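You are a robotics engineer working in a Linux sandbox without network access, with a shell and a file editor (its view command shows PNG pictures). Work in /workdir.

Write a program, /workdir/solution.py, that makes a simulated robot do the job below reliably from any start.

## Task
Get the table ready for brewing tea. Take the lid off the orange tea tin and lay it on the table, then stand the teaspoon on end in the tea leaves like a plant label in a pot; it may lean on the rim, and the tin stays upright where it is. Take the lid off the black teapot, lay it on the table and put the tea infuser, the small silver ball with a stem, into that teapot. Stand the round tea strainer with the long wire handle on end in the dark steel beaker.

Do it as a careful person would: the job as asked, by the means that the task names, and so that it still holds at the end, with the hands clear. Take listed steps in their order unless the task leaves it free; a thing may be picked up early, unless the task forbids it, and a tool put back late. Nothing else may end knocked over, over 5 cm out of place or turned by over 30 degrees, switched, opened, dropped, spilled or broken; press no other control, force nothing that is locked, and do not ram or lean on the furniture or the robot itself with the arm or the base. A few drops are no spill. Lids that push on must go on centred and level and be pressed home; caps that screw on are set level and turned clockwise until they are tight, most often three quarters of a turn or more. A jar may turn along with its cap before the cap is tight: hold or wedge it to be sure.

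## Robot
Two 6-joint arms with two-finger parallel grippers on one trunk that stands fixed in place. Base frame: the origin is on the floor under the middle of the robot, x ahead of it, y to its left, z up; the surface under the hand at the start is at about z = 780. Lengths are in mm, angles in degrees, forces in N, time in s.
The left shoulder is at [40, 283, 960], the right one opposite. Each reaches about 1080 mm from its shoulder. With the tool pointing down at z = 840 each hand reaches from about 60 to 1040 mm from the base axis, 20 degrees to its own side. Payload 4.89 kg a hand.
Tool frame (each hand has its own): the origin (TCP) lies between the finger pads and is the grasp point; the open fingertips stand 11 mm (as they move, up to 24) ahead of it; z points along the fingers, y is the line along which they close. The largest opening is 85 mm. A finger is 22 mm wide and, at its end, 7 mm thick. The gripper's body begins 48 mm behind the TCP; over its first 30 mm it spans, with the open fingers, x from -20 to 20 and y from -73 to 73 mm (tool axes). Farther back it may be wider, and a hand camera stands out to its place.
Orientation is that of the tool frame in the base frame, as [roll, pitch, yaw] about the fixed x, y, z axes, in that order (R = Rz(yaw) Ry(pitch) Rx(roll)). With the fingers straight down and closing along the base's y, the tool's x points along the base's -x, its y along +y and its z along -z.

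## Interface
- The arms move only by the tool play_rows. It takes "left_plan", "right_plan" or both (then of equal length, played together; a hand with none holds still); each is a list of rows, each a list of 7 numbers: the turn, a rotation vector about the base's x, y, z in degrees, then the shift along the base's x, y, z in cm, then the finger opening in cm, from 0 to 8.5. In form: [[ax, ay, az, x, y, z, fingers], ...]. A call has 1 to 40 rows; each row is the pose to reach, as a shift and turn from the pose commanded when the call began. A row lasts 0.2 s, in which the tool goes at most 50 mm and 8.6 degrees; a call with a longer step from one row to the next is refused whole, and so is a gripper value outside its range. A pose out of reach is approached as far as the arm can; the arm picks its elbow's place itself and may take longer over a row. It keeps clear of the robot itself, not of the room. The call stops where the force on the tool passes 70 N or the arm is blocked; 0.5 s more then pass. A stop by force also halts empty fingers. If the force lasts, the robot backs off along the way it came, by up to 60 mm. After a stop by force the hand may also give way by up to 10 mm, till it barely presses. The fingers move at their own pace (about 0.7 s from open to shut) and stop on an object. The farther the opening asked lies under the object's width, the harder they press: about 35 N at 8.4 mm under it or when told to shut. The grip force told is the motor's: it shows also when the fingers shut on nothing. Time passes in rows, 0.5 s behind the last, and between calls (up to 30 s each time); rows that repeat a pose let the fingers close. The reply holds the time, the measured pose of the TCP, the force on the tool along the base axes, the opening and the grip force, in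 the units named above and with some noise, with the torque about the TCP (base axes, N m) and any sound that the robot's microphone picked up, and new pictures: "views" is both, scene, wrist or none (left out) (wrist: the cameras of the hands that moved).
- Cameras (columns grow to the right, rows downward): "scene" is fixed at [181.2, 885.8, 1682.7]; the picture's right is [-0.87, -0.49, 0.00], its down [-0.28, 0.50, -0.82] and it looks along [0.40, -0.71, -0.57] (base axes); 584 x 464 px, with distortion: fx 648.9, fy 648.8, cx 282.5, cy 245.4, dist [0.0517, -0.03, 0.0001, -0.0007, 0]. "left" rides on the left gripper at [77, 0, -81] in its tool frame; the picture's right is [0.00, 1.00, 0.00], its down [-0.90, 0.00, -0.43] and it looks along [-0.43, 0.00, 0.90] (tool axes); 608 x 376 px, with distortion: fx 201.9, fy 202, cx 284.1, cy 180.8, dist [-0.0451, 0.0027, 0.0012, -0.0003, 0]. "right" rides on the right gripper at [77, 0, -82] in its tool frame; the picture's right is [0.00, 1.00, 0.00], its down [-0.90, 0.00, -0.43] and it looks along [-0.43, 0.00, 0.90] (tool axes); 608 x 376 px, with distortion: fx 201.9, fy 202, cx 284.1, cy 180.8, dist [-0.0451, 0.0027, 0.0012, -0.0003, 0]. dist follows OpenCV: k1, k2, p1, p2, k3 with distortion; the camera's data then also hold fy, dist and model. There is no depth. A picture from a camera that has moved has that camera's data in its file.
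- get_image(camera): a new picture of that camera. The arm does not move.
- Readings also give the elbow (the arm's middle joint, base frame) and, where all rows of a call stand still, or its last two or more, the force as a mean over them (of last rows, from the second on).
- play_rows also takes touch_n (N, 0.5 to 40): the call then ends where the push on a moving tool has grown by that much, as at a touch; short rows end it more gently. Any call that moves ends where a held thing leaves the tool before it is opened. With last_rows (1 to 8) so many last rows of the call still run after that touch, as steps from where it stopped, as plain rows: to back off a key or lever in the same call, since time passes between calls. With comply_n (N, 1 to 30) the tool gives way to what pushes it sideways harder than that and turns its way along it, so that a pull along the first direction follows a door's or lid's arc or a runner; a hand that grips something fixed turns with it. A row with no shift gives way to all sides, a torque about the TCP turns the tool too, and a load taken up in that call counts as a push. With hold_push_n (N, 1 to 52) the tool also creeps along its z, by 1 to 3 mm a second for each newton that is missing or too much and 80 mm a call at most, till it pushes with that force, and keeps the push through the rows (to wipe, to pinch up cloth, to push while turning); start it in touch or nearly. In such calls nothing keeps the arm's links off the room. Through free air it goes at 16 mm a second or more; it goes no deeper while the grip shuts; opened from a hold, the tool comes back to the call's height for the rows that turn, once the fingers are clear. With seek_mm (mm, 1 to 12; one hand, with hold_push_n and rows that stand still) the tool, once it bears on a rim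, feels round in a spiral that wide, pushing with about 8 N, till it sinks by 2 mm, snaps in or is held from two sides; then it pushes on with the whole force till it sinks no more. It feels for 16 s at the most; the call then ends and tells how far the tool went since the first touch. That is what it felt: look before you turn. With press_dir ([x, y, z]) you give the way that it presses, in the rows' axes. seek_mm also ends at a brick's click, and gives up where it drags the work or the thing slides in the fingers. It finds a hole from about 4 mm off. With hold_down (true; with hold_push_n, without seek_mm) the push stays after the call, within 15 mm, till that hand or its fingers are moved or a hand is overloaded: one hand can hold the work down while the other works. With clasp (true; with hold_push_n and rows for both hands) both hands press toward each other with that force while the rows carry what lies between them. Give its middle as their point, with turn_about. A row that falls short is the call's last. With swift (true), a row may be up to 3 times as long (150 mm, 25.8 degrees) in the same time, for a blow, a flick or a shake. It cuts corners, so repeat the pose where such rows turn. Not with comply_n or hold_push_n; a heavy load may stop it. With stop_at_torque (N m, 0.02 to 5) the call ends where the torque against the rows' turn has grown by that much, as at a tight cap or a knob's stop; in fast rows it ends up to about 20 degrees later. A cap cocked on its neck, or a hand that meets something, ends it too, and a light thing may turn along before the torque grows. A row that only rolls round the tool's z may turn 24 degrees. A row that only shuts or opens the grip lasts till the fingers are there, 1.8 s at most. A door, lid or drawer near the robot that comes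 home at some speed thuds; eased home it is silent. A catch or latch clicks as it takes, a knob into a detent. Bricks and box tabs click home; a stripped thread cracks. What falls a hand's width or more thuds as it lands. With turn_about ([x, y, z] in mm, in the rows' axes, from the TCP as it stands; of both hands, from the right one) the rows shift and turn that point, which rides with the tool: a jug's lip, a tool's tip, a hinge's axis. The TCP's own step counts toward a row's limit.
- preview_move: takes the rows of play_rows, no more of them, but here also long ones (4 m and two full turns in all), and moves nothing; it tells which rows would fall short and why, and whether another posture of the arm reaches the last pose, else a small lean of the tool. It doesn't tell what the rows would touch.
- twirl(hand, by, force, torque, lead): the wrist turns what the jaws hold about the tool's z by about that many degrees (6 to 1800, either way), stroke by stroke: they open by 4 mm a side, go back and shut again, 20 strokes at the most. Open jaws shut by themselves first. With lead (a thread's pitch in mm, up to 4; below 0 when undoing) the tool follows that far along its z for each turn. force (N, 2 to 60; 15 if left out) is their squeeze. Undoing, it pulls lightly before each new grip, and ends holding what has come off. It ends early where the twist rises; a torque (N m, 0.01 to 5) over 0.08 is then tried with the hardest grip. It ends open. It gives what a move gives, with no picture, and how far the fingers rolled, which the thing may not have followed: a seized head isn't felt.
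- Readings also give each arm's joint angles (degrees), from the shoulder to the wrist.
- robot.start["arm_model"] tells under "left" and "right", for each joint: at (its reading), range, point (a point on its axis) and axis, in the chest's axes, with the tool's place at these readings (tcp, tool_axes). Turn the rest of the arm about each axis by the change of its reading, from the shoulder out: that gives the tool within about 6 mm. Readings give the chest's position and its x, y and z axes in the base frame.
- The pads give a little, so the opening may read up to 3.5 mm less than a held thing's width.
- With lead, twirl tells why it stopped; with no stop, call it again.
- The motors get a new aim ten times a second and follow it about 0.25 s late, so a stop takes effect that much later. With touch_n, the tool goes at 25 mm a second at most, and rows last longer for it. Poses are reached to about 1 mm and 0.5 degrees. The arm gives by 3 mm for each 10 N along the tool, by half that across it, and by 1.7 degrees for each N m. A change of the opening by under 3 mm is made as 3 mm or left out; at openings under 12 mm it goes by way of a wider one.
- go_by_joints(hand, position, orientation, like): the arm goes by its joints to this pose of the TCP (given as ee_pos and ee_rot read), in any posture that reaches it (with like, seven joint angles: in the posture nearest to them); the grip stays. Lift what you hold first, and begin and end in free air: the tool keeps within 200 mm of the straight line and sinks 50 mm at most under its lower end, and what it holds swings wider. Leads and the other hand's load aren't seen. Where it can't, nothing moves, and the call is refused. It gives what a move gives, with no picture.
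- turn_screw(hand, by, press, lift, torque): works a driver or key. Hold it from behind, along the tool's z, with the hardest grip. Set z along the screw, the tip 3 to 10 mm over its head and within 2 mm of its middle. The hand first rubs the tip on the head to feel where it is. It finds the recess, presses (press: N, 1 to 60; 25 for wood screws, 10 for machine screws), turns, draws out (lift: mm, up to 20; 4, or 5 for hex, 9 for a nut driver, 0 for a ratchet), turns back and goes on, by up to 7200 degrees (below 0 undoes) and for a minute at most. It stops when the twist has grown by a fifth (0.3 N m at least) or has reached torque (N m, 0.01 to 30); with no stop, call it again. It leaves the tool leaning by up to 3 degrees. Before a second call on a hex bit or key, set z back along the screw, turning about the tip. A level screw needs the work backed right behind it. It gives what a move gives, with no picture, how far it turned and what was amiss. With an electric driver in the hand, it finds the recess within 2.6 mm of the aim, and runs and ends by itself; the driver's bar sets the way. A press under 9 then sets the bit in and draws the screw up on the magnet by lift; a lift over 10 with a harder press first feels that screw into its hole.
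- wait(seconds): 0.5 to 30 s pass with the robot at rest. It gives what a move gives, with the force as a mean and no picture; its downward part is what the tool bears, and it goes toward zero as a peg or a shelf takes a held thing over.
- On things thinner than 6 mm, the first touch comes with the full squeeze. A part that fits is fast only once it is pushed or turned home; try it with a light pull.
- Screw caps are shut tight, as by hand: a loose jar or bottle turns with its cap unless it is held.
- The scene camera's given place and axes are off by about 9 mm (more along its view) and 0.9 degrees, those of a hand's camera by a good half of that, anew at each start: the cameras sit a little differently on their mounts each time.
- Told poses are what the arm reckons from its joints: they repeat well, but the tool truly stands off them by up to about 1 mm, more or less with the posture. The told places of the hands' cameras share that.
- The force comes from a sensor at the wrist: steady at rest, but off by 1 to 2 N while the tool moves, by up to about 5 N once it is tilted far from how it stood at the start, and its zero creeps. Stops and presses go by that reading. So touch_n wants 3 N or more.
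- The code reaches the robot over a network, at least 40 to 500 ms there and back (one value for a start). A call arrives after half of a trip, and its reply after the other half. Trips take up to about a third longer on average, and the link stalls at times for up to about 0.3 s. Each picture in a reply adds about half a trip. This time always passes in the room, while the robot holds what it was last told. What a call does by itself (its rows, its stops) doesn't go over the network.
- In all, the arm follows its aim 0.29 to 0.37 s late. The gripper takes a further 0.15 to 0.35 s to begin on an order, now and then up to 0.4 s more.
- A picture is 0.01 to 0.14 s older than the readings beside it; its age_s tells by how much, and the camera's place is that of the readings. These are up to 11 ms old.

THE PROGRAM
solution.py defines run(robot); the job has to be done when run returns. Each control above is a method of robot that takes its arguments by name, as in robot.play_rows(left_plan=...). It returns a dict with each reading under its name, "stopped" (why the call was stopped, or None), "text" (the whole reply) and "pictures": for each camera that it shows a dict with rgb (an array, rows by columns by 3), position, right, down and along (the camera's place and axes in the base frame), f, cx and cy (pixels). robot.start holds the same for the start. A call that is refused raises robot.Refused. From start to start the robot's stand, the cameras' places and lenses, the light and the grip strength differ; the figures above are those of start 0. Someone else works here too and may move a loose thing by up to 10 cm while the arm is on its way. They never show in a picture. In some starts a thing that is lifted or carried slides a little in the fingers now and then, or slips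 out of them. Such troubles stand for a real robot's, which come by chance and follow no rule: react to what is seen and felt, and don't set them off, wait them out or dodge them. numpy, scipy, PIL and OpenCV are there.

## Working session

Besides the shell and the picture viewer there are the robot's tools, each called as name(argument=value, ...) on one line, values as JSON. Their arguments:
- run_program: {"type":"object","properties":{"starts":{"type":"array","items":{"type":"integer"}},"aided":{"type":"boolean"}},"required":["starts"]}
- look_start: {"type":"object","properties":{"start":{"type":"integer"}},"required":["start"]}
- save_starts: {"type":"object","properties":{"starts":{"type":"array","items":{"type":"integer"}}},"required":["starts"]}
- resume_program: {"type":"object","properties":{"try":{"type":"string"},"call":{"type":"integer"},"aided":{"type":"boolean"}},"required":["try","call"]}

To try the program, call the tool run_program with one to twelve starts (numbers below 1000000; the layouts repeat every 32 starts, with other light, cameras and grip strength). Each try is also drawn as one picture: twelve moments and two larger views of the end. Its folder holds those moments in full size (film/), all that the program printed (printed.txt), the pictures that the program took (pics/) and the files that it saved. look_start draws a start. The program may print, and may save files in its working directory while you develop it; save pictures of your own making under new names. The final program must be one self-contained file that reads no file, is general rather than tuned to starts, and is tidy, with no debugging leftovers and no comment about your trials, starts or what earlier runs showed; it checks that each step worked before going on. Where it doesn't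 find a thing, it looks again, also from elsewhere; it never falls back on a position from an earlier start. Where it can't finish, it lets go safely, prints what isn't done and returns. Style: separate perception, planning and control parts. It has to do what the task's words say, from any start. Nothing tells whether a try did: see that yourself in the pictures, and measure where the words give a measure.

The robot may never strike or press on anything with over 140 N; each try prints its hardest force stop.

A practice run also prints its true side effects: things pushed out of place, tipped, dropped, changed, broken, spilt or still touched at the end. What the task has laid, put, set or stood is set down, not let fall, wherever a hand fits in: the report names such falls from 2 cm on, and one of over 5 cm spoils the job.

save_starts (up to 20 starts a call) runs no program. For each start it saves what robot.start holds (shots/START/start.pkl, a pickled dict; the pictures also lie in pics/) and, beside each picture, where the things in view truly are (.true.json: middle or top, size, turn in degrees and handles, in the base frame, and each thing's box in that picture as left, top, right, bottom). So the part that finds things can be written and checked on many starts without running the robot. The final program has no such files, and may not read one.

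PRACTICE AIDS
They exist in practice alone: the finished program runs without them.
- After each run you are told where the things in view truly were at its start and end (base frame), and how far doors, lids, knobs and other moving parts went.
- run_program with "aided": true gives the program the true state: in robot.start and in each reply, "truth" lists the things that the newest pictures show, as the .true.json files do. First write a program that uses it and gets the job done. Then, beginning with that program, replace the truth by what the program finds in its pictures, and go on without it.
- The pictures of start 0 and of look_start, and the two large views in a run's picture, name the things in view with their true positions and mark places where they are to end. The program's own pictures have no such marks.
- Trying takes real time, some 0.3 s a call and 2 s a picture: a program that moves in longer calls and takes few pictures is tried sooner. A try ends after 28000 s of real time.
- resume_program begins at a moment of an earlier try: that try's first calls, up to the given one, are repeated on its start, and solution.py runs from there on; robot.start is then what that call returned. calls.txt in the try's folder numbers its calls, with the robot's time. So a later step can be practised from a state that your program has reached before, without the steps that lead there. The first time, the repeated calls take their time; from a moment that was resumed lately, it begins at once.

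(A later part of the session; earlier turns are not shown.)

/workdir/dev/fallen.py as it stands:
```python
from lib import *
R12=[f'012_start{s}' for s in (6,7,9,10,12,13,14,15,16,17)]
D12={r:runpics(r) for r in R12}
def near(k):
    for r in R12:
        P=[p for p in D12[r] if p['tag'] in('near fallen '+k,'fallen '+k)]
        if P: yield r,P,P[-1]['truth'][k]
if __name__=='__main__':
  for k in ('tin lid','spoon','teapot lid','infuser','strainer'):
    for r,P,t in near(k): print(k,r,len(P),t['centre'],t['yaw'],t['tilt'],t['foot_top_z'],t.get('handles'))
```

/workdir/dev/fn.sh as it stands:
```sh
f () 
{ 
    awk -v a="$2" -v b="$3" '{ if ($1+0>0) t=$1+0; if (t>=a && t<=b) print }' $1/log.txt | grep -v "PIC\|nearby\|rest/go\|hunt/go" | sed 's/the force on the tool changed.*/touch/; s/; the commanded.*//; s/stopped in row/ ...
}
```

```bash
cd /workdir/runs; . ../dev/fn.sh; f 018_start23 108 170 | cut -c1-230; cd ../dev; for p in 010 011 012 013 014 015 016 018; do python carries.py $p 2>/dev/null| grep -E "SLIP" | sed "s/^/$p /"; done; ls ../runs
```

```text
 118.4 l stand/take/go n15 at [659.5 142.  856.2] e [-0.3 -0.4  0.1] w 28.5 F [ 0.2 -0.6 -0.7] 
   note spoon[0] [659.3 225.2 780. ] yaw 91.8 err [ 0.8 -1.8  0. ] yaw 90.0
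 121.1 l stand/take/grip/feel n8 at [662.9 142.  830.5] e [1.  0.3 0.4] w 28.5 F [-0.1 -1.1 -0.3] 
   TRUTH spoon [660.0, 180.0, 787.0] -> [651.0, 240.0, 787.0] yaw 90.0 -> 90.0 tilt 0 z [780.0, 794.0]
   note spoon[0] [651.2 285.9 780. ] yaw 89.9 err [ 0.2 -1.1  0. ] yaw 90.0
   find spoon True 0.72 reach 130 cpu 0.2
PRINT Trouble: the fingers did not get round the spoon.
 123.0 l clear/let_go/fingers n3 at [663.  141.9 830.6] e [ 0.1 -0.1  0.1] w 28.5 F [ 0.  -1.3 -0.3] 
 125.2 l clear/let_go/move n7 at [663.2 104.7 877.5] e [-0.8 -0.5 -0.3] w 28.5 F [ 0.1 -0.2 -0.8] 
 126.8 l stand/take/go n4 at [650.6 201.3 855.3] e [-0.5 -0.  -0.1] w 28.5 F [ 0.1  0.  -0.5] 
   note spoon[0] [650.9 286.7 780. ] yaw 89.9 err [-0.1 -0.3  0. ] yaw 90.0
 129.5 l stand/take/grip/feel n8 at [651.  202.  829.1] e [ 0.1 -0.1 -0.3] w 28.5 F [ 0.4 -1.4 -0.2] 
   note spoon[0] [651.2 284.3 780. ] yaw 89.7 err [-0.  -2.7  0. ] yaw 90.0
 131.0 l stand/take/grip/feel n2 at [650.9 200.1 829. ] e [ 0.1  0.4 -0.1] w 28.5 F [ 0.  -1.  -0.4] 
 133.3 l stand/take/grip/feel n8 at [651.1 200.1 804.7] e [0.3 0.4 2.3] w 28.5 F [ 0.3 -0.3 -0.2] STOP row 8 (left hand): touch
 135.7 l stand/take/grip/fingers n3 at [651.3 200.  805.1] e [ 0.2 -0.1  0.4] w 8.0 F [ 1.3 -0.8  0.2] 
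 137.7 l stand/take/move n6 at [650.5 199.8 854.5] e [-0.6 -0.3 -0.2] w 8.0 F [ 0.2 -1.  -1.7] 
 139.1 l stand/enter/go n22 at [650.3 200.  933.2] e [-108.9   46.3 -106.8] w 0.0 F [ 0.3 -1.  -0.9] STOP row 3 (left hand): the held thing left the tool
PRINT Trouble: the spoon slipped out of the fingers.
 143.5 l clear/let_go/fingers n3 at [650.4 200.1 933.4] e [0.1 0.1 0.2] w 28.1 F [ 0.3 -1.1 -0.5] 
 145.9 l clear/let_go/move n8 at [649.8 159.1 977.8] e [-0.5 -0.2  0.5] w 28.1 F [ 0.1 -0.7 -0.8] 
   TRUTH spoon [651.0, 240.0, 787.0] -> [656.0, 231.0, 787.0] yaw 90.0 -> 89.0 tilt 18 z [776.0, 799.0]
   note spoon[0] [658.  276.9 780. ] yaw 87.5 err [-0.1 -1.   0. ] yaw 89.0
   find spoon True 0.58 reach 170 cpu 0.2
   note spoon[0] [658.  276.9 780. ] yaw 87.7 err [ 0.1 -1.   0. ] yaw 89.0
   find spoon True 0.67 reach 60 cpu 0.2
 157.6 l stand/take/go n20 at [654.7 192.4 855.1] e [ 0.1  0.  -0.3] w 28.1 F [ 0.1  0.1 -1.2] 
   note spoon[0] [658.5 276.4 780. ] yaw 88.7 err [ 1.4 -1.6  0. ] yaw 89.0
 160.3 l stand/take/grip/feel n8 at [656.5 192.1 829.1] e [-0.1  0.3 -0.3] w 28.1 F [-0.4 -0.2 -0.8] 
   note spoon[0] [658.5 275.6 780. ] yaw 88.5 err [ 1.2 -2.4  0. ] yaw 89.0
 161.9 l stand/take/grip/feel n2 at [656.5 191.3 829.5] e [0.3 0.3 0.4] w 28.1 F [ 0.1 -0.4  0.5] 
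 164.3 l stand/take/grip/feel n8 at [657.  191.3 804.9] e [0.8 0.3 2.5] w 28.1 F [-0.3  0.3  0.5] STOP row 8 (left hand): touch
 166.6 l stand/take/grip/fingers n3 at [657.  191.2 805.2] e [ 0.  -0.1  0.3] w 8.0 F [-0.1 -0.3  0.7] 
 168.6 l stand/take/move n6 at [656.5 191.4 855.2] e [-0.5  0.1  0.3] w 8.0 F [ 0.6 -0.5 -0.7] 
014    spoon      w8.8 t218+10 calls 3  SLIP dz 236 stand/enter/go w0.0 ['6']/6
014    infuser    w15.7 t696+5 calls 2  SLIP dz 126 stand/enter/go w0.0 ['7']/7
014    tin lid    w81.9 t83+17 calls 5  SLIP dz -63 open_tin/lay/set_down/go w70.7 ['10']/10
014    spoon      w8.7 t246+2 calls 1  SLIP dz 45 stand/take/move w0.0 ['5']/6
014    infuser    w15.7 t979+3 calls 1  SLIP dz 50 stand/take/move w0.0 ['6']/6
014    infuser    w15.6 t551+103 calls 10 [-0.1  0.4  0.4] [-3.7  0.4  0.3] [-1.4  0.7  0.1] SLIP dz 200 stand/enter/go w0.0 ['7']/12
014    strainer   w64.2 t832+2 calls 1  SLIP dz 47 stand/take/move w29.3 ['5']/6
015    tin lid    w81.9 t84+14 calls 4  SLIP dz 13 open_tin/lay/set_down/go w10.1 ['18']/22
015    tin lid    w81.5 t138+5 calls 3 down+25.9 SLIP dz 26 open_tin/lay/set_down/feel w32.9 ['6']/12
015    spoon      w8.4 t191+84 calls 12 [2.1 0.1 0.6] [-2.4  0.4 -0. ] [-8.   0.8 -1.4] SLIP dz 294 stand/enter/hunt/rest/go w0.0 ['8']/14
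015    spoon      w8.4 t316+2 calls 1  SLIP dz 49 stand/take/move w0.0 ['6']/6
015    tin lid    w81.7 t90+15 calls 4  SLIP dz 12 open_tin/lay/set_down/go w61.9 ['22']/22
015    spoon      w8.4 t171+4 calls 2  SLIP dz 161 stand/enter/go w0.0 ['4']/22
015    spoon      w8.7 t202+4 calls 2  SLIP dz 180 stand/enter/go w0.0 ['4']/22
015    spoon      w8.4 t234+4 calls 2  SLIP dz 179 stand/enter/go w0.0 ['4']/22
015    strainer   w65.0 t359+4 calls 2  SLIP dz 249 stand/enter/go w0.8 ['8']/19
015    spoon      w8.7 t156+98 calls 12 [1.6 0.1 0.6] [-8.7  0.2  3.4] [-16.2   0.2   2.5] SLIP dz 314 stand/enter/hunt/go w0.0 ['3']/13
015    spoon      w8.4 t307+2 calls 1  SLIP dz 49 stand/take/move w2.3 []/6
015    spoon      w8.7 t334+4 calls 2  SLIP dz 180 stand/enter/go w0.0 ['4']/22
015    spoon      w8.4 t363+2 calls 1  SLIP dz 45 stand/take/move w0.0 ['5']/6
018    spoon      w8.0 t136+3 calls 2  SLIP dz 128 stand/enter/go w0.0 ['3']/22
018    spoon      w7.6 t125+2 calls 1  SLIP dz 49 stand/take/move w0.0 ['6']/6
002_start1
004_start1
005_start1
006_start0
007_start0
008_start0
009_start3
010_start3
011_start1
011_start11
011_start19
011_start2
011_start22
011_start4
011_start5
011_start8
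012_start10
012_start12
012_start13
012_start14
012_start15
012_start16
012_start17
012_start6
012_start7
012_start9
013_start18
013_start20
013_start21
013_start23
014_start18
014_start20
014_start21
014_start23
015_start18
015_start20
015_start21
015_start23
015_start24
015_start25
016_start1
016_start2
016_start4
017_start18
017_start20
017_start21
017_start23
017_start25
017_start3
017_start5
017_start8
018_start18
018_start20
018_start21
018_start23
018_start25
018_start3
018_start5
018_start8
```

run_program(starts=[26,27,28,29,30,31,32,33,34,35,36,37], aided=true)

```text
start 26: the simulator could not run this start; take another

start 27: the simulator could not run this start; take another

start 28: the program ran to its end; ended at 280 s after 135 calls; force stops 0; side effects: none; picture: runs/019_start28/film.png
truly, at the start (base frame, mm): tea strainer middle [580.0, 20.0, 804.0], turned 0.0 degrees; beaker top [750.0, 300.0, 784.0], turned -90.0 degrees; tea tin middle [830.0, 150.0, 836.0], turned -90.0 degrees; teaspoon middle [660.0, 180.0, 787.0], turned 90.0 degrees; teapot lid middle [780.0, -150.0, 896.0], turned -90.0 degrees; slab table guest end top [870.0, 0.0, 780.0], turned -90.0 degrees; tea infuser middle [600.0, -150.0, 835.0], turned -90.0 degrees; steel beaker middle [750.0, 300.0, 833.0], turned -90.0 degrees; lid middle [830.0, 150.0, 887.0], turned -90.0 degrees; dark teapot middle [780.0, -147.0, 833.0], turned -90.0 degrees
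truly, at the end (base frame, mm): tea strainer middle [722.0, 304.0, 875.0], turned 157.0 degrees; beaker top [750.0, 300.0, 784.0], turned -90.0 degrees; tea tin middle [830.0, 148.0, 836.0], turned -90.0 degrees; teaspoon middle [841.0, 135.0, 851.0], turned 140.0 degrees; tea tin top [830.0, 148.0, 784.0], turned -90.0 degrees; teapot lid middle [660.0, -270.0, 798.0], turned -90.0 degrees; slab table guest end top [870.0, 0.0, 780.0], turned -90.0 degrees; tea infuser middle [776.0, -152.0, 842.0], turned -70.0 degrees; guest teapot top [780.0, -150.0, 787.0], turned -90.0 degrees; steel beaker middle [750.0, 300.0, 833.0], turned -90.0 degrees
The table is ready for brewing tea.

start 29: the program ran to its end; ended at 286 s after 131 calls; force stops 0; side effects: none; picture: runs/019_start29/film.png
truly, at the start (base frame, mm): tea strainer middle [580.0, 20.0, 804.0], turned 0.0 degrees; beaker top [750.0, 300.0, 784.0], turned -90.0 degrees; tea tin middle [830.0, 150.0, 836.0], turned -90.0 degrees; teaspoon middle [660.0, 180.0, 787.0], turned 90.0 degrees; tea tin top [830.0, 150.0, 784.0], turned -90.0 degrees; teapot lid middle [780.0, -150.0, 896.0], turned -90.0 degrees; slab table guest end top [870.0, 0.0, 780.0], turned -90.0 degrees; tea infuser middle [600.0, -150.0, 835.0], turned -90.0 degrees; steel beaker middle [750.0, 300.0, 833.0], turned -90.0 degrees; dark teapot middle [780.0, -147.0, 833.0], turned -90.0 degrees; lid middle [830.0, 150.0, 887.0], turned -90.0 degrees
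truly, at the end (base frame, mm): tea strainer middle [722.0, 304.0, 875.0], turned 165.0 degrees; beaker top [750.0, 300.0, 784.0], turned -90.0 degrees; tea tin middle [830.0, 150.0, 836.0], turned -90.0 degrees; teaspoon middle [843.0, 136.0, 854.0], turned 139.0 degrees; tea tin top [830.0, 150.0, 784.0], turned -90.0 degrees; teapot lid middle [659.0, -270.0, 798.0], turned -90.0 degrees; slab table guest end top [870.0, 0.0, 780.0], turned -90.0 degrees; tea infuser middle [781.0, -150.0, 842.0], turned -70.0 degrees; guest teapot top [780.0, -150.0, 787.0], turned -90.0 degrees; steel beaker middle [750.0, 300.0, 833.0], turned -90.0 degrees
The table is ready for brewing tea.

start 30: the program ran to its end; ended at 309 s after 131 calls; force stops 0; side effects: none; picture: runs/019_start30/film.png
truly, at the start (base frame, mm): tea strainer middle [580.0, 20.0, 804.0], turned 0.0 degrees; beaker top [750.0, 300.0, 784.0], turned -90.0 degrees; tea tin middle [830.0, 150.0, 836.0], turned -90.0 degrees; teaspoon middle [660.0, 180.0, 787.0], turned 90.0 degrees; teapot lid middle [780.0, -150.0, 896.0], turned -90.0 degrees; slab table guest end top [870.0, 0.0, 780.0], turned -90.0 degrees; tea infuser middle [600.0, -150.0, 835.0], turned -90.0 degrees; steel beaker middle [750.0, 300.0, 833.0], turned -90.0 degrees; lid middle [830.0, 150.0, 887.0], turned -90.0 degrees
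truly, at the end (base frame, mm): tea strainer middle [733.0, 303.0, 869.0], turned 165.0 degrees; beaker top [750.0, 300.0, 784.0], turned -90.0 degrees; tea tin middle [830.0, 151.0, 836.0], turned -90.0 degrees; teaspoon middle [845.0, 143.0, 855.0], turned 149.0 degrees; tea tin top [830.0, 151.0, 784.0], turned -90.0 degrees; teapot lid middle [660.0, -310.0, 798.0], turned -90.0 degrees; slab table guest end top [870.0, 0.0, 780.0], turned -90.0 degrees; tea infuser middle [781.0, -150.0, 842.0], turned -70.0 degrees; guest teapot top [780.0, -150.0, 787.0], turned -90.0 degrees; steel beaker middle [750.0, 300.0, 833.0], turned -90.0 degrees
The table is ready for brewing tea.

start 31: the program ran to its end; ended at 352 s after 131 calls; force stops 0; side effects: none; picture: runs/019_start31/film.png
truly, at the start (base frame, mm): tea strainer middle [580.0, 20.0, 804.0], turned 0.0 degrees; beaker top [750.0, 300.0, 784.0], turned -90.0 degrees; tea tin middle [830.0, 150.0, 836.0], turned -90.0 degrees; teaspoon middle [660.0, 180.0, 787.0], turned 90.0 degrees; teapot lid middle [780.0, -150.0, 896.0], turned -90.0 degrees; tea infuser middle [600.0, -150.0, 835.0], turned -90.0 degrees; steel beaker middle [750.0, 300.0, 833.0], turned -90.0 degrees; lid middle [830.0, 150.0, 887.0], turned -90.0 degrees
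truly, at the end (base frame, mm): tea strainer middle [733.0, 302.0, 869.0], turned 170.0 degrees; beaker top [750.0, 300.0, 784.0], turned -90.0 degrees; tea tin middle [830.0, 151.0, 836.0], turned -90.0 degrees; teaspoon middle [844.0, 136.0, 856.0], turned 137.0 degrees; tea tin top [830.0, 151.0, 784.0], turned -90.0 degrees; teapot lid middle [920.0, -250.0, 798.0], turned -97.0 degrees; slab table guest end top [870.0, 0.0, 780.0], turned -90.0 degrees; tea infuser middle [780.0, -151.0, 842.0], turned -69.0 degrees; guest teapot top [780.0, -150.0, 787.0], turned -90.0 degrees; steel beaker middle [750.0, 300.0, 833.0], turned -90.0 degrees
The table is ready for brewing tea.

start 32: the simulator could not run this start; take another

start 33: the program ran to its end; ended at 287 s after 136 calls; force stops 0; side effects: none; picture: runs/019_start33/film.png
truly, at the start (base frame, mm): tea strainer middle [530.0, 20.0, 804.0], turned 0.0 degrees; beaker top [700.0, 300.0, 784.0], turned -90.0 degrees; tea tin middle [780.0, 150.0, 836.0], turned -90.0 degrees; teaspoon middle [610.0, 180.0, 787.0], turned 90.0 degrees; tea tin top [780.0, 150.0, 784.0], turned -90.0 degrees; teapot lid middle [730.0, -150.0, 896.0], turned -90.0 degrees; slab table guest end top [820.0, 0.0, 780.0], turned -90.0 degrees; tea infuser middle [550.0, -150.0, 835.0], turned -90.0 degrees; dark teapot middle [730.0, -147.0, 833.0], turned -90.0 degrees; steel beaker middle [700.0, 300.0, 833.0], turned -90.0 degrees; lid middle [780.0, 150.0, 887.0], turned -90.0 degrees
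truly, at the end (base frame, mm): tea strainer middle [682.0, 303.0, 869.0], turned 169.0 degrees; beaker top [700.0, 300.0, 784.0], turned -90.0 degrees; tea tin middle [781.0, 150.0, 836.0], turned -90.0 degrees; teaspoon middle [794.0, 136.0, 853.0], turned 138.0 degrees; tea tin top [781.0, 150.0, 784.0], turned -90.0 degrees; teapot lid middle [870.0, -251.0, 798.0], turned -99.0 degrees; slab table guest end top [820.0, 0.0, 780.0], turned -90.0 degrees; tea infuser middle [731.0, -151.0, 842.0], turned -68.0 degrees; guest teapot top [730.0, -150.0, 787.0], turned -90.0 degrees; steel beaker middle [700.0, 300.0, 833.0], turned -90.0 degrees
The table is ready for brewing tea.

start 34: the simulator could not run this start; take another

start 35: the program ran to its end; ended at 326 s after 136 calls; force stops 0; side effects: none; picture: runs/019_start35/film.png
truly, at the start (base frame, mm): tea strainer middle [630.0, 20.0, 804.0], turned 0.0 degrees; beaker top [800.0, 300.0, 784.0], turned -90.0 degrees; tea tin middle [880.0, 150.0, 836.0], turned -90.0 degrees; teaspoon middle [710.0, 180.0, 787.0], turned 90.0 degrees; tea tin top [880.0, 150.0, 784.0], turned -90.0 degrees; teapot lid middle [830.0, -150.0, 896.0], turned -90.0 degrees; tea infuser middle [650.0, -150.0, 835.0], turned -90.0 degrees
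truly, at the end (base frame, mm): tea strainer middle [783.0, 302.0, 869.0], turned 164.0 degrees; beaker top [800.0, 300.0, 784.0], turned -90.0 degrees; tea tin middle [880.0, 150.0, 836.0], turned -90.0 degrees; teaspoon middle [887.0, 147.0, 851.0], turned 174.0 degrees; tea tin top [880.0, 150.0, 784.0], turned -90.0 degrees; teapot lid middle [709.0, -268.0, 798.0], turned -85.0 degrees; slab table guest end top [920.0, 0.0, 780.0], turned -90.0 degrees; tea infuser middle [831.0, -150.0, 842.0], turned -70.0 degrees; guest teapot top [830.0, -150.0, 787.0], turned -90.0 degrees
The table is ready for brewing tea.

start 36: the program ran to its end; ended at 282 s after 132 calls; force stops 0; side effects: none; picture: runs/019_start36/film.png
truly, at the start (base frame, mm): tea strainer middle [530.0, 20.0, 804.0], turned 0.0 degrees; beaker top [700.0, 300.0, 784.0], turned -90.0 degrees; tea tin middle [780.0, 150.0, 836.0], turned -90.0 degrees; teaspoon middle [610.0, 180.0, 787.0], turned 90.0 degrees; teapot lid middle [730.0, -150.0, 896.0], turned -90.0 degrees; slab table guest end top [820.0, 0.0, 780.0], turned -90.0 degrees; tea infuser middle [550.0, -150.0, 835.0], turned -90.0 degrees; steel beaker middle [700.0, 300.0, 833.0], turned -90.0 degrees; dark teapot middle [730.0, -147.0, 833.0], turned -90.0 degrees; lid middle [780.0, 150.0, 887.0], turned -90.0 degrees
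truly, at the end (base frame, mm): tea strainer middle [683.0, 302.0, 869.0], turned 166.0 degrees; beaker top [700.0, 300.0, 784.0], turned -90.0 degrees; tea tin middle [781.0, 148.0, 836.0], turned -90.0 degrees; teaspoon middle [794.0, 134.0, 854.0], turned 138.0 degrees; tea tin top [781.0, 148.0, 784.0], turned -90.0 degrees; teapot lid middle [869.0, -250.0, 798.0], turned -90.0 degrees; slab table guest end top [820.0, 0.0, 780.0], turned -90.0 degrees; tea infuser middle [731.0, -151.0, 842.0], turned -68.0 degrees; guest teapot top [730.0, -150.0, 787.0], turned -90.0 degrees; steel beaker middle [700.0, 300.0, 833.0], turned -90.0 degrees
The table is ready for brewing tea.

start 37: the program ran to its end; ended at 341 s after 135 calls; force stops 0; side effects: none; picture: runs/019_start37/film.png
truly, at the start (base frame, mm): tea strainer middle [580.0, 20.0, 804.0], turned 0.0 degrees; beaker top [750.0, 300.0, 784.0], turned -90.0 degrees; tea tin middle [830.0, 150.0, 836.0], turned -90.0 degrees; teaspoon middle [660.0, 180.0, 787.0], turned 90.0 degrees; tea tin top [830.0, 150.0, 784.0], turned -90.0 degrees; teapot lid middle [780.0, -150.0, 896.0], turned -90.0 degrees; tea infuser middle [600.0, -150.0, 835.0], turned -90.0 degrees; dark teapot middle [780.0, -147.0, 833.0], turned -90.0 degrees; steel beaker middle [750.0, 300.0, 833.0], turned -90.0 degrees
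truly, at the end (base frame, mm): tea strainer middle [731.0, 278.0, 874.0], turned -124.0 degrees; beaker top [750.0, 300.0, 784.0], turned -90.0 degrees; tea tin middle [830.0, 149.0, 836.0], turned -90.0 degrees; teaspoon middle [845.0, 140.0, 855.0], turned 153.0 degrees; tea tin top [830.0, 149.0, 784.0], turned -90.0 degrees; teapot lid middle [659.0, -310.0, 798.0], turned -90.0 degrees; slab table guest end top [870.0, 0.0, 780.0], turned -90.0 degrees; tea infuser middle [780.0, -150.0, 842.0], turned -70.0 degrees; guest teapot top [780.0, -150.0, 787.0], turned -90.0 degrees; steel beaker middle [750.0, 300.0, 833.0], turned -90.0 degrees
The table is ready for brewing tea.
```

```bash
cd /workdir/runs; ls -d 019_*; ls 019_start26 2>/dev/null | head; cd ../dev; python carries.py 019 | grep -vE "teapot lid"; cd ../runs; for r in 019_*; do echo == $r; grep -E "TRUTH" $r/log.txt 2>/dev/null| cut -c1-130 | head -6; done; . ../dev/fn.sh; f 019_start37 295 345 | cut -c1-200; grep -E "^END" 019_start37/log.txt | grep strainer
```

```text
019_start26
019_start27
019_start28
019_start29
019_start30
019_start31
019_start32
019_start33
019_start34
019_start35
019_start36
019_start37
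d000.pkl
d001.pkl
d002.pkl
d003.pkl
d004.pkl
d005.pkl
d006.pkl
d007.pkl
d008.pkl
d009.pkl
019_start26
   tin lid    w81.6 t88+12 calls 5 down+3.5 
019_start27
   tin lid    w81.6 t83+11 calls 5 down+2.3 
019_start28
   tin lid    w81.5 t82+11 calls 5 down+1.8 
   spoon      w8.0 t123+23 calls 8 [1.5 0.3 0.9] 
   infuser    w16.1 t196+28 calls 9 [ 1.  -0.  -0.1] [ 2.1 -0.4 -5.9] 
   strainer   w64.0 t248+25 calls 7 [ 0.1 -0.3  1. ] 
019_start29
   tin lid    w81.6 t82+11 calls 5 down+2.1 
   spoon      w7.9 t128+28 calls 8 [ 0.8 -0.2 -0. ] 
   infuser    w16.1 t207+24 calls 7 [ 1.2 -0.1 -0.5] 
   strainer   w64.3 t254+25 calls 7 [ 0.1 -1.4  1.1] 
019_start30
   tin lid    w81.6 t87+12 calls 5 down+2.0 
   spoon      w8.0 t141+30 calls 8 [-0.3 -0.7  0.2] 
   infuser    w15.9 t229+24 calls 7 [ 0.1 -0.3  0.1] 
   strainer   w64.3 t276+25 calls 7 [-0.1 -1.4 -0.3] 
019_start31
   tin lid    w81.5 t92+12 calls 5 down+2.1 
   spoon      w8.1 t182+30 calls 8 [-0.1  0.4  0. ] 
   infuser    w15.9 t269+24 calls 7 [ 0.9 -0.4 -0. ] 
   strainer   w64.4 t318+25 calls 7 [-0.4  0.3  0.9] 
019_start32
   tin lid    w81.6 t93+12 calls 5 down+2.1 
019_start33
   tin lid    w82.0 t83+11 calls 5 down+2.2 
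   spoon      w8.0 t128+24 calls 8 [ 1.  -0.8  1.7] 
   infuser    w16.0 t202+23 calls 7 [ 0.3  0.4 -0.5] 
   strainer   w64.4 t248+31 calls 9 [-7.3 -0.8  5.5] [-5.6  0.6 -2.2] 
019_start34
   tin lid    w81.9 t85+11 calls 5 down+2.8 
   spoon      w8.0 t127+23 calls 8 [ 2.3 -0.3  0.8] 
019_start35
   tin lid    w81.9 t96+12 calls 5 down+2.1 
   spoon      w8.0 t143+33 calls 10 [-0.1 -0.6  0.5] [ 1.7 -0.8 -3.9] 
   infuser    w16.0 t236+26 calls 7 [ 0.8 -0.5 -0.4] 
   strainer   w64.3 t290+28 calls 7 [ 4.8  0.2 -1.3] 
019_start36
   tin lid    w81.6 t82+11 calls 5 down+1.4 
   spoon      w8.0 t126+26 calls 8 [2.  0.6 2.7] 
   infuser    w16.0 t204+22 calls 7 [ 0.6  0.1 -0.5] 
   strainer   w64.4 t250+24 calls 7 [-0.7 -0.7  0.8] 
019_start37
   tin lid    w81.5 t97+12 calls 5 down+2.2 
   spoon      w8.1 t147+31 calls 8 [ 1.8 -0.3  0.8] 
   infuser    w15.9 t238+27 calls 7 [ 0.3  0.6 -0. ] 
   strainer   w64.4 t303+27 calls 7 [0.1 0.9 0.7] 
== 019_start26
   TRUTH tin lid [830.0, 151.0, 887.0] -> [931.0, 291.0, 789.0] yaw -90.0 -> -50.0 tilt 0 z [780.0, 798.0]
== 019_start27
   TRUTH tin lid [830.0, 151.0, 887.0] -> [930.0, 291.0, 789.0] yaw -90.0 -> -50.0 tilt 0 z [780.0, 798.0]
== 019_start28
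   TRUTH tin lid [830.0, 149.0, 887.0] -> [931.0, 288.0, 789.0] yaw -90.0 -> -51.0 tilt 0 z [780.0, 798.0]
   TRUTH spoon [830.0, 148.0, 947.0] -> [844.0, 135.0, 853.0] yaw -27.0 -> 142.0 tilt 71 z [784.0, 923.0]
   TRUTH teapot lid [780.0, -150.0, 896.0] -> [660.0, -270.0, 798.0] yaw -90.0 -> -90.0 tilt 0 z [780.0, 816.0]
   TRUTH infuser [780.0, -151.0, 934.0] -> [776.0, -152.0, 842.0] yaw -70.0 -> -70.0 tilt 0 z [787.0, 897.0]
   TRUTH strainer [749.0, 299.0, 964.0] -> [722.0, 304.0, 875.0] yaw -8.0 -> 157.0 tilt 94 z [781.0, 969.0]
== 019_start29
   TRUTH tin lid [830.0, 150.0, 887.0] -> [910.0, 309.0, 789.0] yaw -90.0 -> -50.0 tilt 0 z [780.0, 798.0]
   TRUTH spoon [831.0, 149.0, 947.0] -> [845.0, 138.0, 855.0] yaw -27.0 -> 146.0 tilt 71 z [786.0, 925.0]
   TRUTH teapot lid [780.0, -150.0, 896.0] -> [659.0, -270.0, 798.0] yaw -90.0 -> -90.0 tilt 0 z [780.0, 816.0]
   TRUTH infuser [781.0, -150.0, 927.0] -> [781.0, -150.0, 842.0] yaw -70.0 -> -70.0 tilt 0 z [787.0, 897.0]
   TRUTH strainer [749.0, 299.0, 964.0] -> [722.0, 304.0, 875.0] yaw -9.0 -> 165.0 tilt 94 z [781.0, 968.0]
== 019_start30
   TRUTH tin lid [830.0, 151.0, 887.0] -> [911.0, 312.0, 789.0] yaw -90.0 -> -49.0 tilt 0 z [780.0, 798.0]
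   TRUTH spoon [830.0, 152.0, 947.0] -> [847.0, 145.0, 858.0] yaw 8.0 -> 156.0 tilt 71 z [789.0, 927.0]
   TRUTH teapot lid [780.0, -150.0, 896.0] -> [660.0, -310.0, 798.0] yaw -90.0 -> -90.0 tilt 0 z [780.0, 816.0]
   TRUTH infuser [781.0, -149.0, 927.0] -> [781.0, -150.0, 842.0] yaw -70.0 -> -70.0 tilt 0 z [787.0, 897.0]
   TRUTH strainer [748.0, 300.0, 964.0] -> [733.0, 303.0, 869.0] yaw -7.0 -> 165.0 tilt 104 z [773.0, 965.0]
== 019_start31
   TRUTH tin lid [830.0, 151.0, 887.0] -> [909.0, 291.0, 789.0] yaw -90.0 -> -50.0 tilt 0 z [780.0, 798.0]
   TRUTH spoon [830.0, 151.0, 948.0] -> [846.0, 140.0, 859.0] yaw -9.0 -> 147.0 tilt 70 z [790.0, 928.0]
   TRUTH teapot lid [780.0, -150.0, 896.0] -> [920.0, -250.0, 798.0] yaw -90.0 -> -97.0 tilt 0 z [780.0, 816.0]
   TRUTH infuser [780.0, -149.0, 927.0] -> [780.0, -151.0, 842.0] yaw -69.0 -> -69.0 tilt 0 z [787.0, 897.0]
   TRUTH strainer [750.0, 299.0, 965.0] -> [733.0, 302.0, 869.0] yaw -8.0 -> 170.0 tilt 104 z [773.0, 964.0]
== 019_start32
   TRUTH tin lid [880.0, 150.0, 887.0] -> [959.0, 349.0, 789.0] yaw -90.0 -> -51.0 tilt 0 z [780.0, 798.0]
   TRUTH spoon [710.0, 180.0, 787.0] -> [751.0, 111.0, 787.0] yaw 90.0 -> 84.0 tilt 13 z [777.0, 798.0]
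== 019_start33
   TRUTH tin lid [780.0, 150.0, 887.0] -> [860.0, 30.0, 789.0] yaw -90.0 -> -91.0 tilt 0 z [780.0, 798.0]
   TRUTH spoon [781.0, 150.0, 947.0] -> [796.0, 139.0, 855.0] yaw -25.0 -> 147.0 tilt 71 z [786.0, 924.0]
   TRUTH teapot lid [730.0, -150.0, 896.0] -> [870.0, -251.0, 798.0] yaw -90.0 -> -99.0 tilt 0 z [780.0, 816.0]
   TRUTH infuser [731.0, -151.0, 927.0] -> [731.0, -151.0, 842.0] yaw -68.0 -> -68.0 tilt 0 z [787.0, 897.0]
   TRUTH strainer [703.0, 300.0, 969.0] -> [682.0, 303.0, 869.0] yaw -10.0 -> 169.0 tilt 103 z [774.0, 965.0]
== 019_start34
   TRUTH tin lid [830.0, 149.0, 887.0] -> [909.0, 289.0, 789.0] yaw -90.0 -> -49.0 tilt 0 z [780.0, 798.0]
   TRUTH spoon [833.0, 149.0, 946.0] -> [846.0, 143.0, 855.0] yaw -42.0 -> 159.0 tilt 71 z [787.0, 924.0]
== 019_start35
   TRUTH tin lid [880.0, 150.0, 887.0] -> [961.0, 350.0, 789.0] yaw -90.0 -> -51.0 tilt 0 z [780.0, 798.0]
   TRUTH spoon [876.0, 150.0, 950.0] -> [888.0, 148.0, 853.0] yaw -176.0 -> 175.0 tilt 65 z [786.0, 919.0]
   TRUTH teapot lid [830.0, -150.0, 896.0] -> [709.0, -268.0, 798.0] yaw -90.0 -> -85.0 tilt 0 z [780.0, 816.0]
   TRUTH infuser [830.0, -151.0, 927.0] -> [831.0, -150.0, 842.0] yaw -70.0 -> -70.0 tilt 0 z [787.0, 897.0]
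   TRUTH strainer [797.0, 300.0, 964.0] -> [783.0, 302.0, 869.0] yaw -4.0 -> 164.0 tilt 103 z [773.0, 965.0]
== 019_start36
   TRUTH tin lid [781.0, 148.0, 887.0] -> [921.0, 189.0, 789.0] yaw -90.0 -> -90.0 tilt 0 z [780.0, 798.0]
   TRUTH spoon [782.0, 147.0, 945.0] -> [796.0, 138.0, 856.0] yaw -5.0 -> 150.0 tilt 71 z [787.0, 926.0]
   TRUTH teapot lid [730.0, -150.0, 896.0] -> [869.0, -250.0, 798.0] yaw -90.0 -> -90.0 tilt 0 z [780.0, 816.0]
   TRUTH infuser [731.0, -150.0, 928.0] -> [731.0, -151.0, 842.0] yaw -68.0 -> -68.0 tilt 0 z [787.0, 897.0]
   TRUTH strainer [699.0, 298.0, 965.0] -> [683.0, 302.0, 869.0] yaw -9.0 -> 166.0 tilt 104 z [773.0, 965.0]
== 019_start37
   TRUTH tin lid [830.0, 148.0, 887.0] -> [909.0, 288.0, 789.0] yaw -90.0 -> -50.0 tilt 0 z [780.0, 798.0]
   TRUTH spoon [831.0, 149.0, 946.0] -> [846.0, 140.0, 856.0] yaw 7.0 -> 155.0 tilt 70 z [787.0, 925.0]
   TRUTH teapot lid [780.0, -150.0, 896.0] -> [659.0, -310.0, 798.0] yaw -90.0 -> -90.0 tilt 0 z [780.0, 816.0]
   TRUTH infuser [780.0, -150.0, 927.0] -> [780.0, -150.0, 842.0] yaw -70.0 -> -70.0 tilt 0 z [787.0, 897.0]
   TRUTH strainer [580.0, 20.0, 804.0] -> [498.0, -29.0, 804.0] yaw 0.0 -> -5.0 tilt 3 z [778.0, 829.0]
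   TRUTH strainer [750.0, 299.0, 964.0] -> [731.0, 278.0, 874.0] yaw 45.0 -> -124.0 tilt 95 z [780.0, 968.0]
 295.9 r stand/take/grip/feel n2 at [550.9 -33.9 843.8] e [-0.1 -0.3  0. ] w 84.7 F [-0.7 -1.6  0.5] 
 298.7 r stand/take/grip/feel n8 at [550.7 -33.9 819.2] e [-0.3 -0.3 -0.1] w 84.7 F [-1.3 -1.6  0.7] 
 302.7 r stand/take/grip/fingers n3 at [550.8 -33.9 819.5] e [0.1 0.  0.3] w 64.4 F [-1.3 -1.4  0.6] 
 305.8 r stand/take/move n6 at [551.1 -33.7 869.2] e [0.4 0.2 0. ] w 64.4 F [-1.  -1.3 -0.4] 
 310.1 r stand/enter/go n15 at [ 715.6  263.2 1074.1] e [-0.1  0.   0. ] w 64.4 F [ 1.3  1.3 -0.5] 
   INHAND strainer [0.1 0.9 0.7] tilt 76
   note beaker[0] [749.8 297.5 780. ] yaw 0.0 err [-0.2 -2.5 -1. ] yaw -90.0
 313.0 r stand/enter/move n4 at [ 748.   295.3 1073.7] e [-0.3 -0.7 -0.4] w 64.4 F [1.3 1.8 0.1] 
   INHAND strainer [-0.   1.1  0.2] tilt 76
   in_hand strainer dfoot [ 0.6  2.8 -7.3] fit [0.6] cerr [-0.5 -0.  -7.2]
 317.7 r stand/enter/feel n12 at [ 749.2  296.6 1019.5] e [0.9 0.6 0.4] w 64.4 F [ 1.5  1.7 -0.2] 
   INHAND strainer [0.8 1.1 0.6] tilt 76
 324.1 r stand/feel n22 at [723.6 270.8 946.6] e [-0.4  0.2  0.3] w 64.4 F [2.1 2.5 0.5] 
 327.3 r stand/feel n9 at [717.6 264.1 926.8] e [ 2.9  3.  10.5] w 64.4 F [1.8 2.8 0.7] STOP row 8 (right hand): touch
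 329.5 r stand/let_go/fingers n3 at [717.6 264.1 926.7] e [ 0.   0.  -0.1] w 85.3 F [1.8 2.9 0.4] 
 332.4 r stand/let_go/move n8 at [681.3 227.  956.8] e [-0.2  0.5  0.3] w 85.3 F [ 1.6  2.7 -0.5] 
   TRUTH strainer [750.0, 299.0, 964.0] -> [731.0, 278.0, 874.0] yaw 45.0 -> -124.0 tilt 95 z [780.0, 968.0]
   note strainer[0] [742.6 296.7 922.4] yaw -162.2 err [ 2.3 -1.2  1.9] yaw -124.0
   stands strainer True 0.59 {'name': 'tea strainer', 'centre': [731.0, 278.0, 874.0], 'size': [184.0, 65.0, 47.0], 'yaw': -124.0, 'tilt': 95, 'foot_top_z': [780.0, 968.0], 'h
PRINT The table is ready for brewing tea.
END {'name': 'tea strainer', 'centre': [731.0, 278.0, 874.0], 'size': [184.0, 65.0, 47.0], 'yaw': -124.0, 'tilt': 95, 'foot_top_z': [780.0, 968.0], 'handles': [[740.0, 288.0, 
END {'name': 'tea tin', 'centre': [830.0, 149.0, 836.0], 'size': [74.0, 74.0, 113.0], 'yaw': -90.0, 'tilt': 0, 'foot_top_z': [780.0, 893.0]}
END {'name': 'teaspoon', 'centre': [845.0, 140.0, 855.0], 'size': [140.0, 29.0, 14.0], 'yaw': 153.0, 'tilt': 70, 'foot_top_z': [786.0, 924.0], 'handles': [[851.0, 137.0, 873.0
END {'name': 'teapot lid', 'centre': [659.0, -310.0, 798.0], 'size': [77.0, 77.0, 36.0], 'yaw': -90.0, 'tilt': 0, 'foot_top_z': [780.0, 816.0], 'handles': [[659.0, -310.0, 812
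END {'name': 'tea infuser', 'centre': [780.0, -150.0, 842.0], 'size': [42.0, 42.0, 110.0], 'yaw': -70.0, 'tilt': 0, 'foot_top_z': [787.0, 897.0]}
END {'name': 'dark teapot', 'centre': [780.0, -147.0, 833.0], 'size': [227.0, 126.0, 107.0], 'yaw': -90.0, 'tilt': 0, 'foot_top_z': [780.0, 887.0], 'handles': [[780.0, -256.0,
END {'name': 'steel beaker', 'centre': [750.0, 300.0, 833.0], 'size': [77.0, 75.0, 105.0], 'yaw': -90.0, 'tilt': 0, 'foot_top_z': [780.0, 885.0]}
END {'name': 'lid', 'centre': [909.0, 288.0, 789.0], 'size': [82.0, 82.0, 18.0], 'yaw': -50.0, 'tilt': 0, 'foot_top_z': [780.0, 798.0]}
END {'name': 'tea strainer', 'centre': [731.0, 278.0, 874.0], 'size': [184.0, 65.0, 47.0], 'yaw': -124.0, 'tilt': 95, 'foot_top_z': [780.0, 968.0], 'handles': [[740.0, 288.0, 835.0]]}
```

View /workdir/runs/019_start37/film.png

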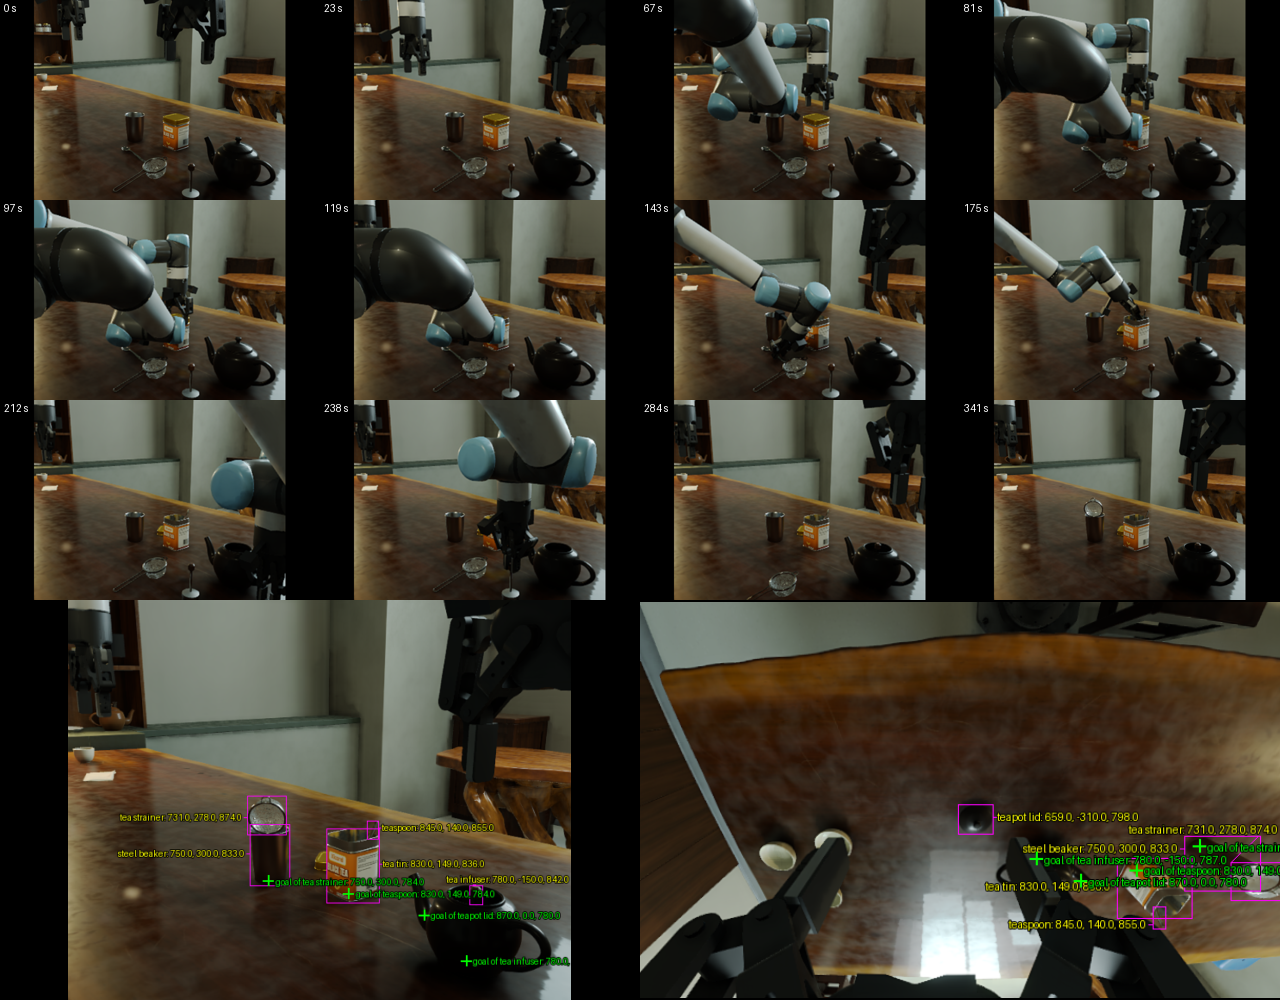

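```bash
cd /workdir/runs; for s in 26 27 32 34; do echo == $s; ls 019_start$s | grep -v pkl | tr '\n' ' '; tail -3 019_start$s/log.txt | cut -c1-200; stat -c '%y' 019_start$s/log.txt; done; cat /sys/fs/cgroup/memory.events /sys/fs/cgroup/memory.peak /sys/fs/cgroup/memory.max 2>/dev/null; cat /sys/fs/cgroup/memory/memory.oom_control /sys/fs/cgroup/memory/memory.max_usage_in_bytes 2>/dev/null; dmesg 2>/dev/null | tail -8; free -m; df -h /workdir /tmp | cat; du -sh /workdir/runs
```

```text
== 26
log.txt pics printed.txt solution.py    note tin lid[1] [930.5 291.2 780. ] yaw 38.9 err [100.5 140.2 -98. ] yaw -90.0
   TRUTH tin lid [830.0, 151.0, 887.0] -> [931.0, 291.0, 789.0] yaw -90.0 -> -50.0 tilt 0 z [780.0, 798.0]
 102.2 PIC 20 left open_tin/lay
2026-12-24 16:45:15.636564128 +0000
== 27
log.txt pics printed.txt solution.py    nearby spoon fit 0.66 off 2.0
 126.0 l stand/take/grip/fingers n3 at [661.3 144.  805.9] e [-0.1  0.   0.5] w 7.9 F [ 0.9 -1.   0.7] T [0.07, 0.05, 0.04] 
 138.0 l stand/take/move n6 at [661.3 144.1 855.6] e [-0.1  0.1  0.2] w 7.9 F [ 0.8 -0.4 -0.9] T [0.06, 0.05, 0.02] 
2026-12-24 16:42:15.344572225 +0000
== 32
log.txt pics printed.txt solution.py  132.1 l stand/take/grip/feel n8 at [711.7 143.6 830.1] e [-0.1  0.6 -0. ] w 27.6 F [ 0.5 -1.2  0.9] T [0.12, 0.07, 0.02] 
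   TRUTH spoon [710.0, 180.0, 787.0] -> [751.0, 111.0, 787.0] yaw 90.0 -> 84.0 tilt 13 z [777.0, 798.0]
 132.1 PIC 22 left stand/take/grip
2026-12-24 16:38:58.972581044 +0000
== 34
log.txt pics printed.txt solution.py  152.9 l stand/let_go/move n7 at [802.9 159.9 944.4] e [0.3 0.3 0.2] w 19.5 F [ 0.6  1.1 -0.6] T [-0.15, -0.04, -0.11] 
   TRUTH spoon [833.0, 149.0, 946.0] -> [846.0, 143.0, 855.0] yaw -42.0 -> 159.0 tilt 71 z [787.0, 924.0]
 152.9 PIC 27 left stand
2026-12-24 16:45:23.904563757 +0000
oom_kill_disable 0
under_oom 0
oom_kill 0
4021014528
               total        used        free      shared  buff/cache   available
Mem:            3984         358        3466          13         384        3626
Swap:              0           0           0
Filesystem      Size  Used Avail Use% Mounted on
/dev/vda        252G  3.4G   78G   5% /
/dev/vda        252G  3.4G   78G   5% /
1.8G	/workdir/runs
```

```bash
cd /workdir/dev; cat lib.py; cat data.py; cat t_find.py | head -50
```

```text
from data import *; from common import *; import time,os
for f in sorted(glob.glob('src/[1234]*.py')): exec(open(f).read())
np.set_printoptions(suppress=True,precision=2,linewidth=200)
CAL=pickle.load(open('cal.pkl','rb'))
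def mk(p,run=None):
    tp,tR,op,_=p['tool'][p['hand']]; v=View(p,Pose(tp,tR),op)
    run=run or p['file'].split('/')[-2]
    if (run,p['hand']) in CAL: v.mount(CAL[run,p['hand']])
    return v
def tpose(p,k):
    t=p['truth'][k]; c=np.array(t['centre']); yaw=t['yaw']
    if k=='teapot': yaw+=180; c=c-3*level(yaw)
    return standing(c[0],c[1],yaw,{'tin lid':98,'teapot lid':98}.get(k,0) if t['foot_top_z'][0]>850 else 0)
def vrect(v,T,o,u,w,ur,vr,s=4,g=0.6,grid=10):
    c=dict(position=v.camera.p,right=v.camera.R[:,0],down=v.camera.R[:,1],along=v.camera.R[:,2],f=v.lens[0,0],fy=v.lens[1,1],cx=v.lens[0,2],cy=v.lens[1,2],dist=v.distortion,rgb=(v.rgb*255).astype(np.uint8))
    return rect(c,T.at(o),T.R@np.array(u,float),T.R@np.array(w,float),ur,vr,s,g,grid)
def tag(P,t,h=None,n=0): return [p for p in P if p['tag']==t and (h is None or p['hand']==h)][n]
import pickle,glob,numpy as np,cv2
def runpics(run):
    out=[]
    for f in sorted(glob.glob(f'/workdir/runs/{run}/d[0-9]*.pkl')):
        d=pickle.load(open(f,'rb')); d['rgb']=cv2.imdecode(np.frombuffer(d.pop('png'),np.uint8),1); d['file']=f
        for k in ('position','right','down','along','dist'): d[k]=np.array(d[k],float)
        out.append(d)
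    return out
RUNS=['010_start3']+[f'011_start{s}' for s in (1,2,4,5,8,11,19,22)]
def label(im,t):
    im=im.copy(); cv2.putText(im,t,(4,14),0,0.45,(255,255,0),1); return im
from fallen import *
import sys
def tplace(t,k):
    c=np.array(t['centre']); yaw=t['yaw']
    if k.startswith('teapot'): 
        yaw+=180
        if k=='teapot': c=c-3*level(yaw)
    if k=='spoon': c=c+47*level(yaw)
    if k=='strainer': c=c+45.5*level(yaw)
    return standing(c[0],c[1],yaw)
def err(S,k,t):
    form,pose=S.places[k]; e=tplace(t,k).inverse()@pose; s=form.symmetry or 1
    return np.r_[e.p[:2],(e.yaw+s/2)%s-s/2]
def allfits(S,k,V,c,reach):
    return [[(round(m.fit,2),m.pose.p[:2].round()) for m in sorted(S._best(k,f,V,c,reach),key=lambda m:-m.fit)[:2]] for f in FORMS[k]]
if __name__=='__main__':
  for r in (RUNS+R12)[int(sys.argv[1])::2]:
    P=[p for p in (D12[r] if r in D12 else runpics(r)) if p['tag'].startswith('survey')]; V=[mk(p) for p in P]; S=Sight(); out=[]
    for k in ('tin lid','beaker','strainer','infuser','teapot lid','spoon'):
        t=time.time(); ok=S.find(k,V,(700,0),480,FORMS[k][:1])
        if not ok: out.append(f'{k} NOT FOUND'); continue
        form,pose=S.places[k]
        out.append(f"{k[:7]} {err(S,k,P[-1]['truth'][k]).round(1)} {form.look.fit(V,pose.p[None],pose.R[None])[0]:.2f} {time.time()-t:.0f}s")
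    print(r,' | '.join(out),flush=True)
```

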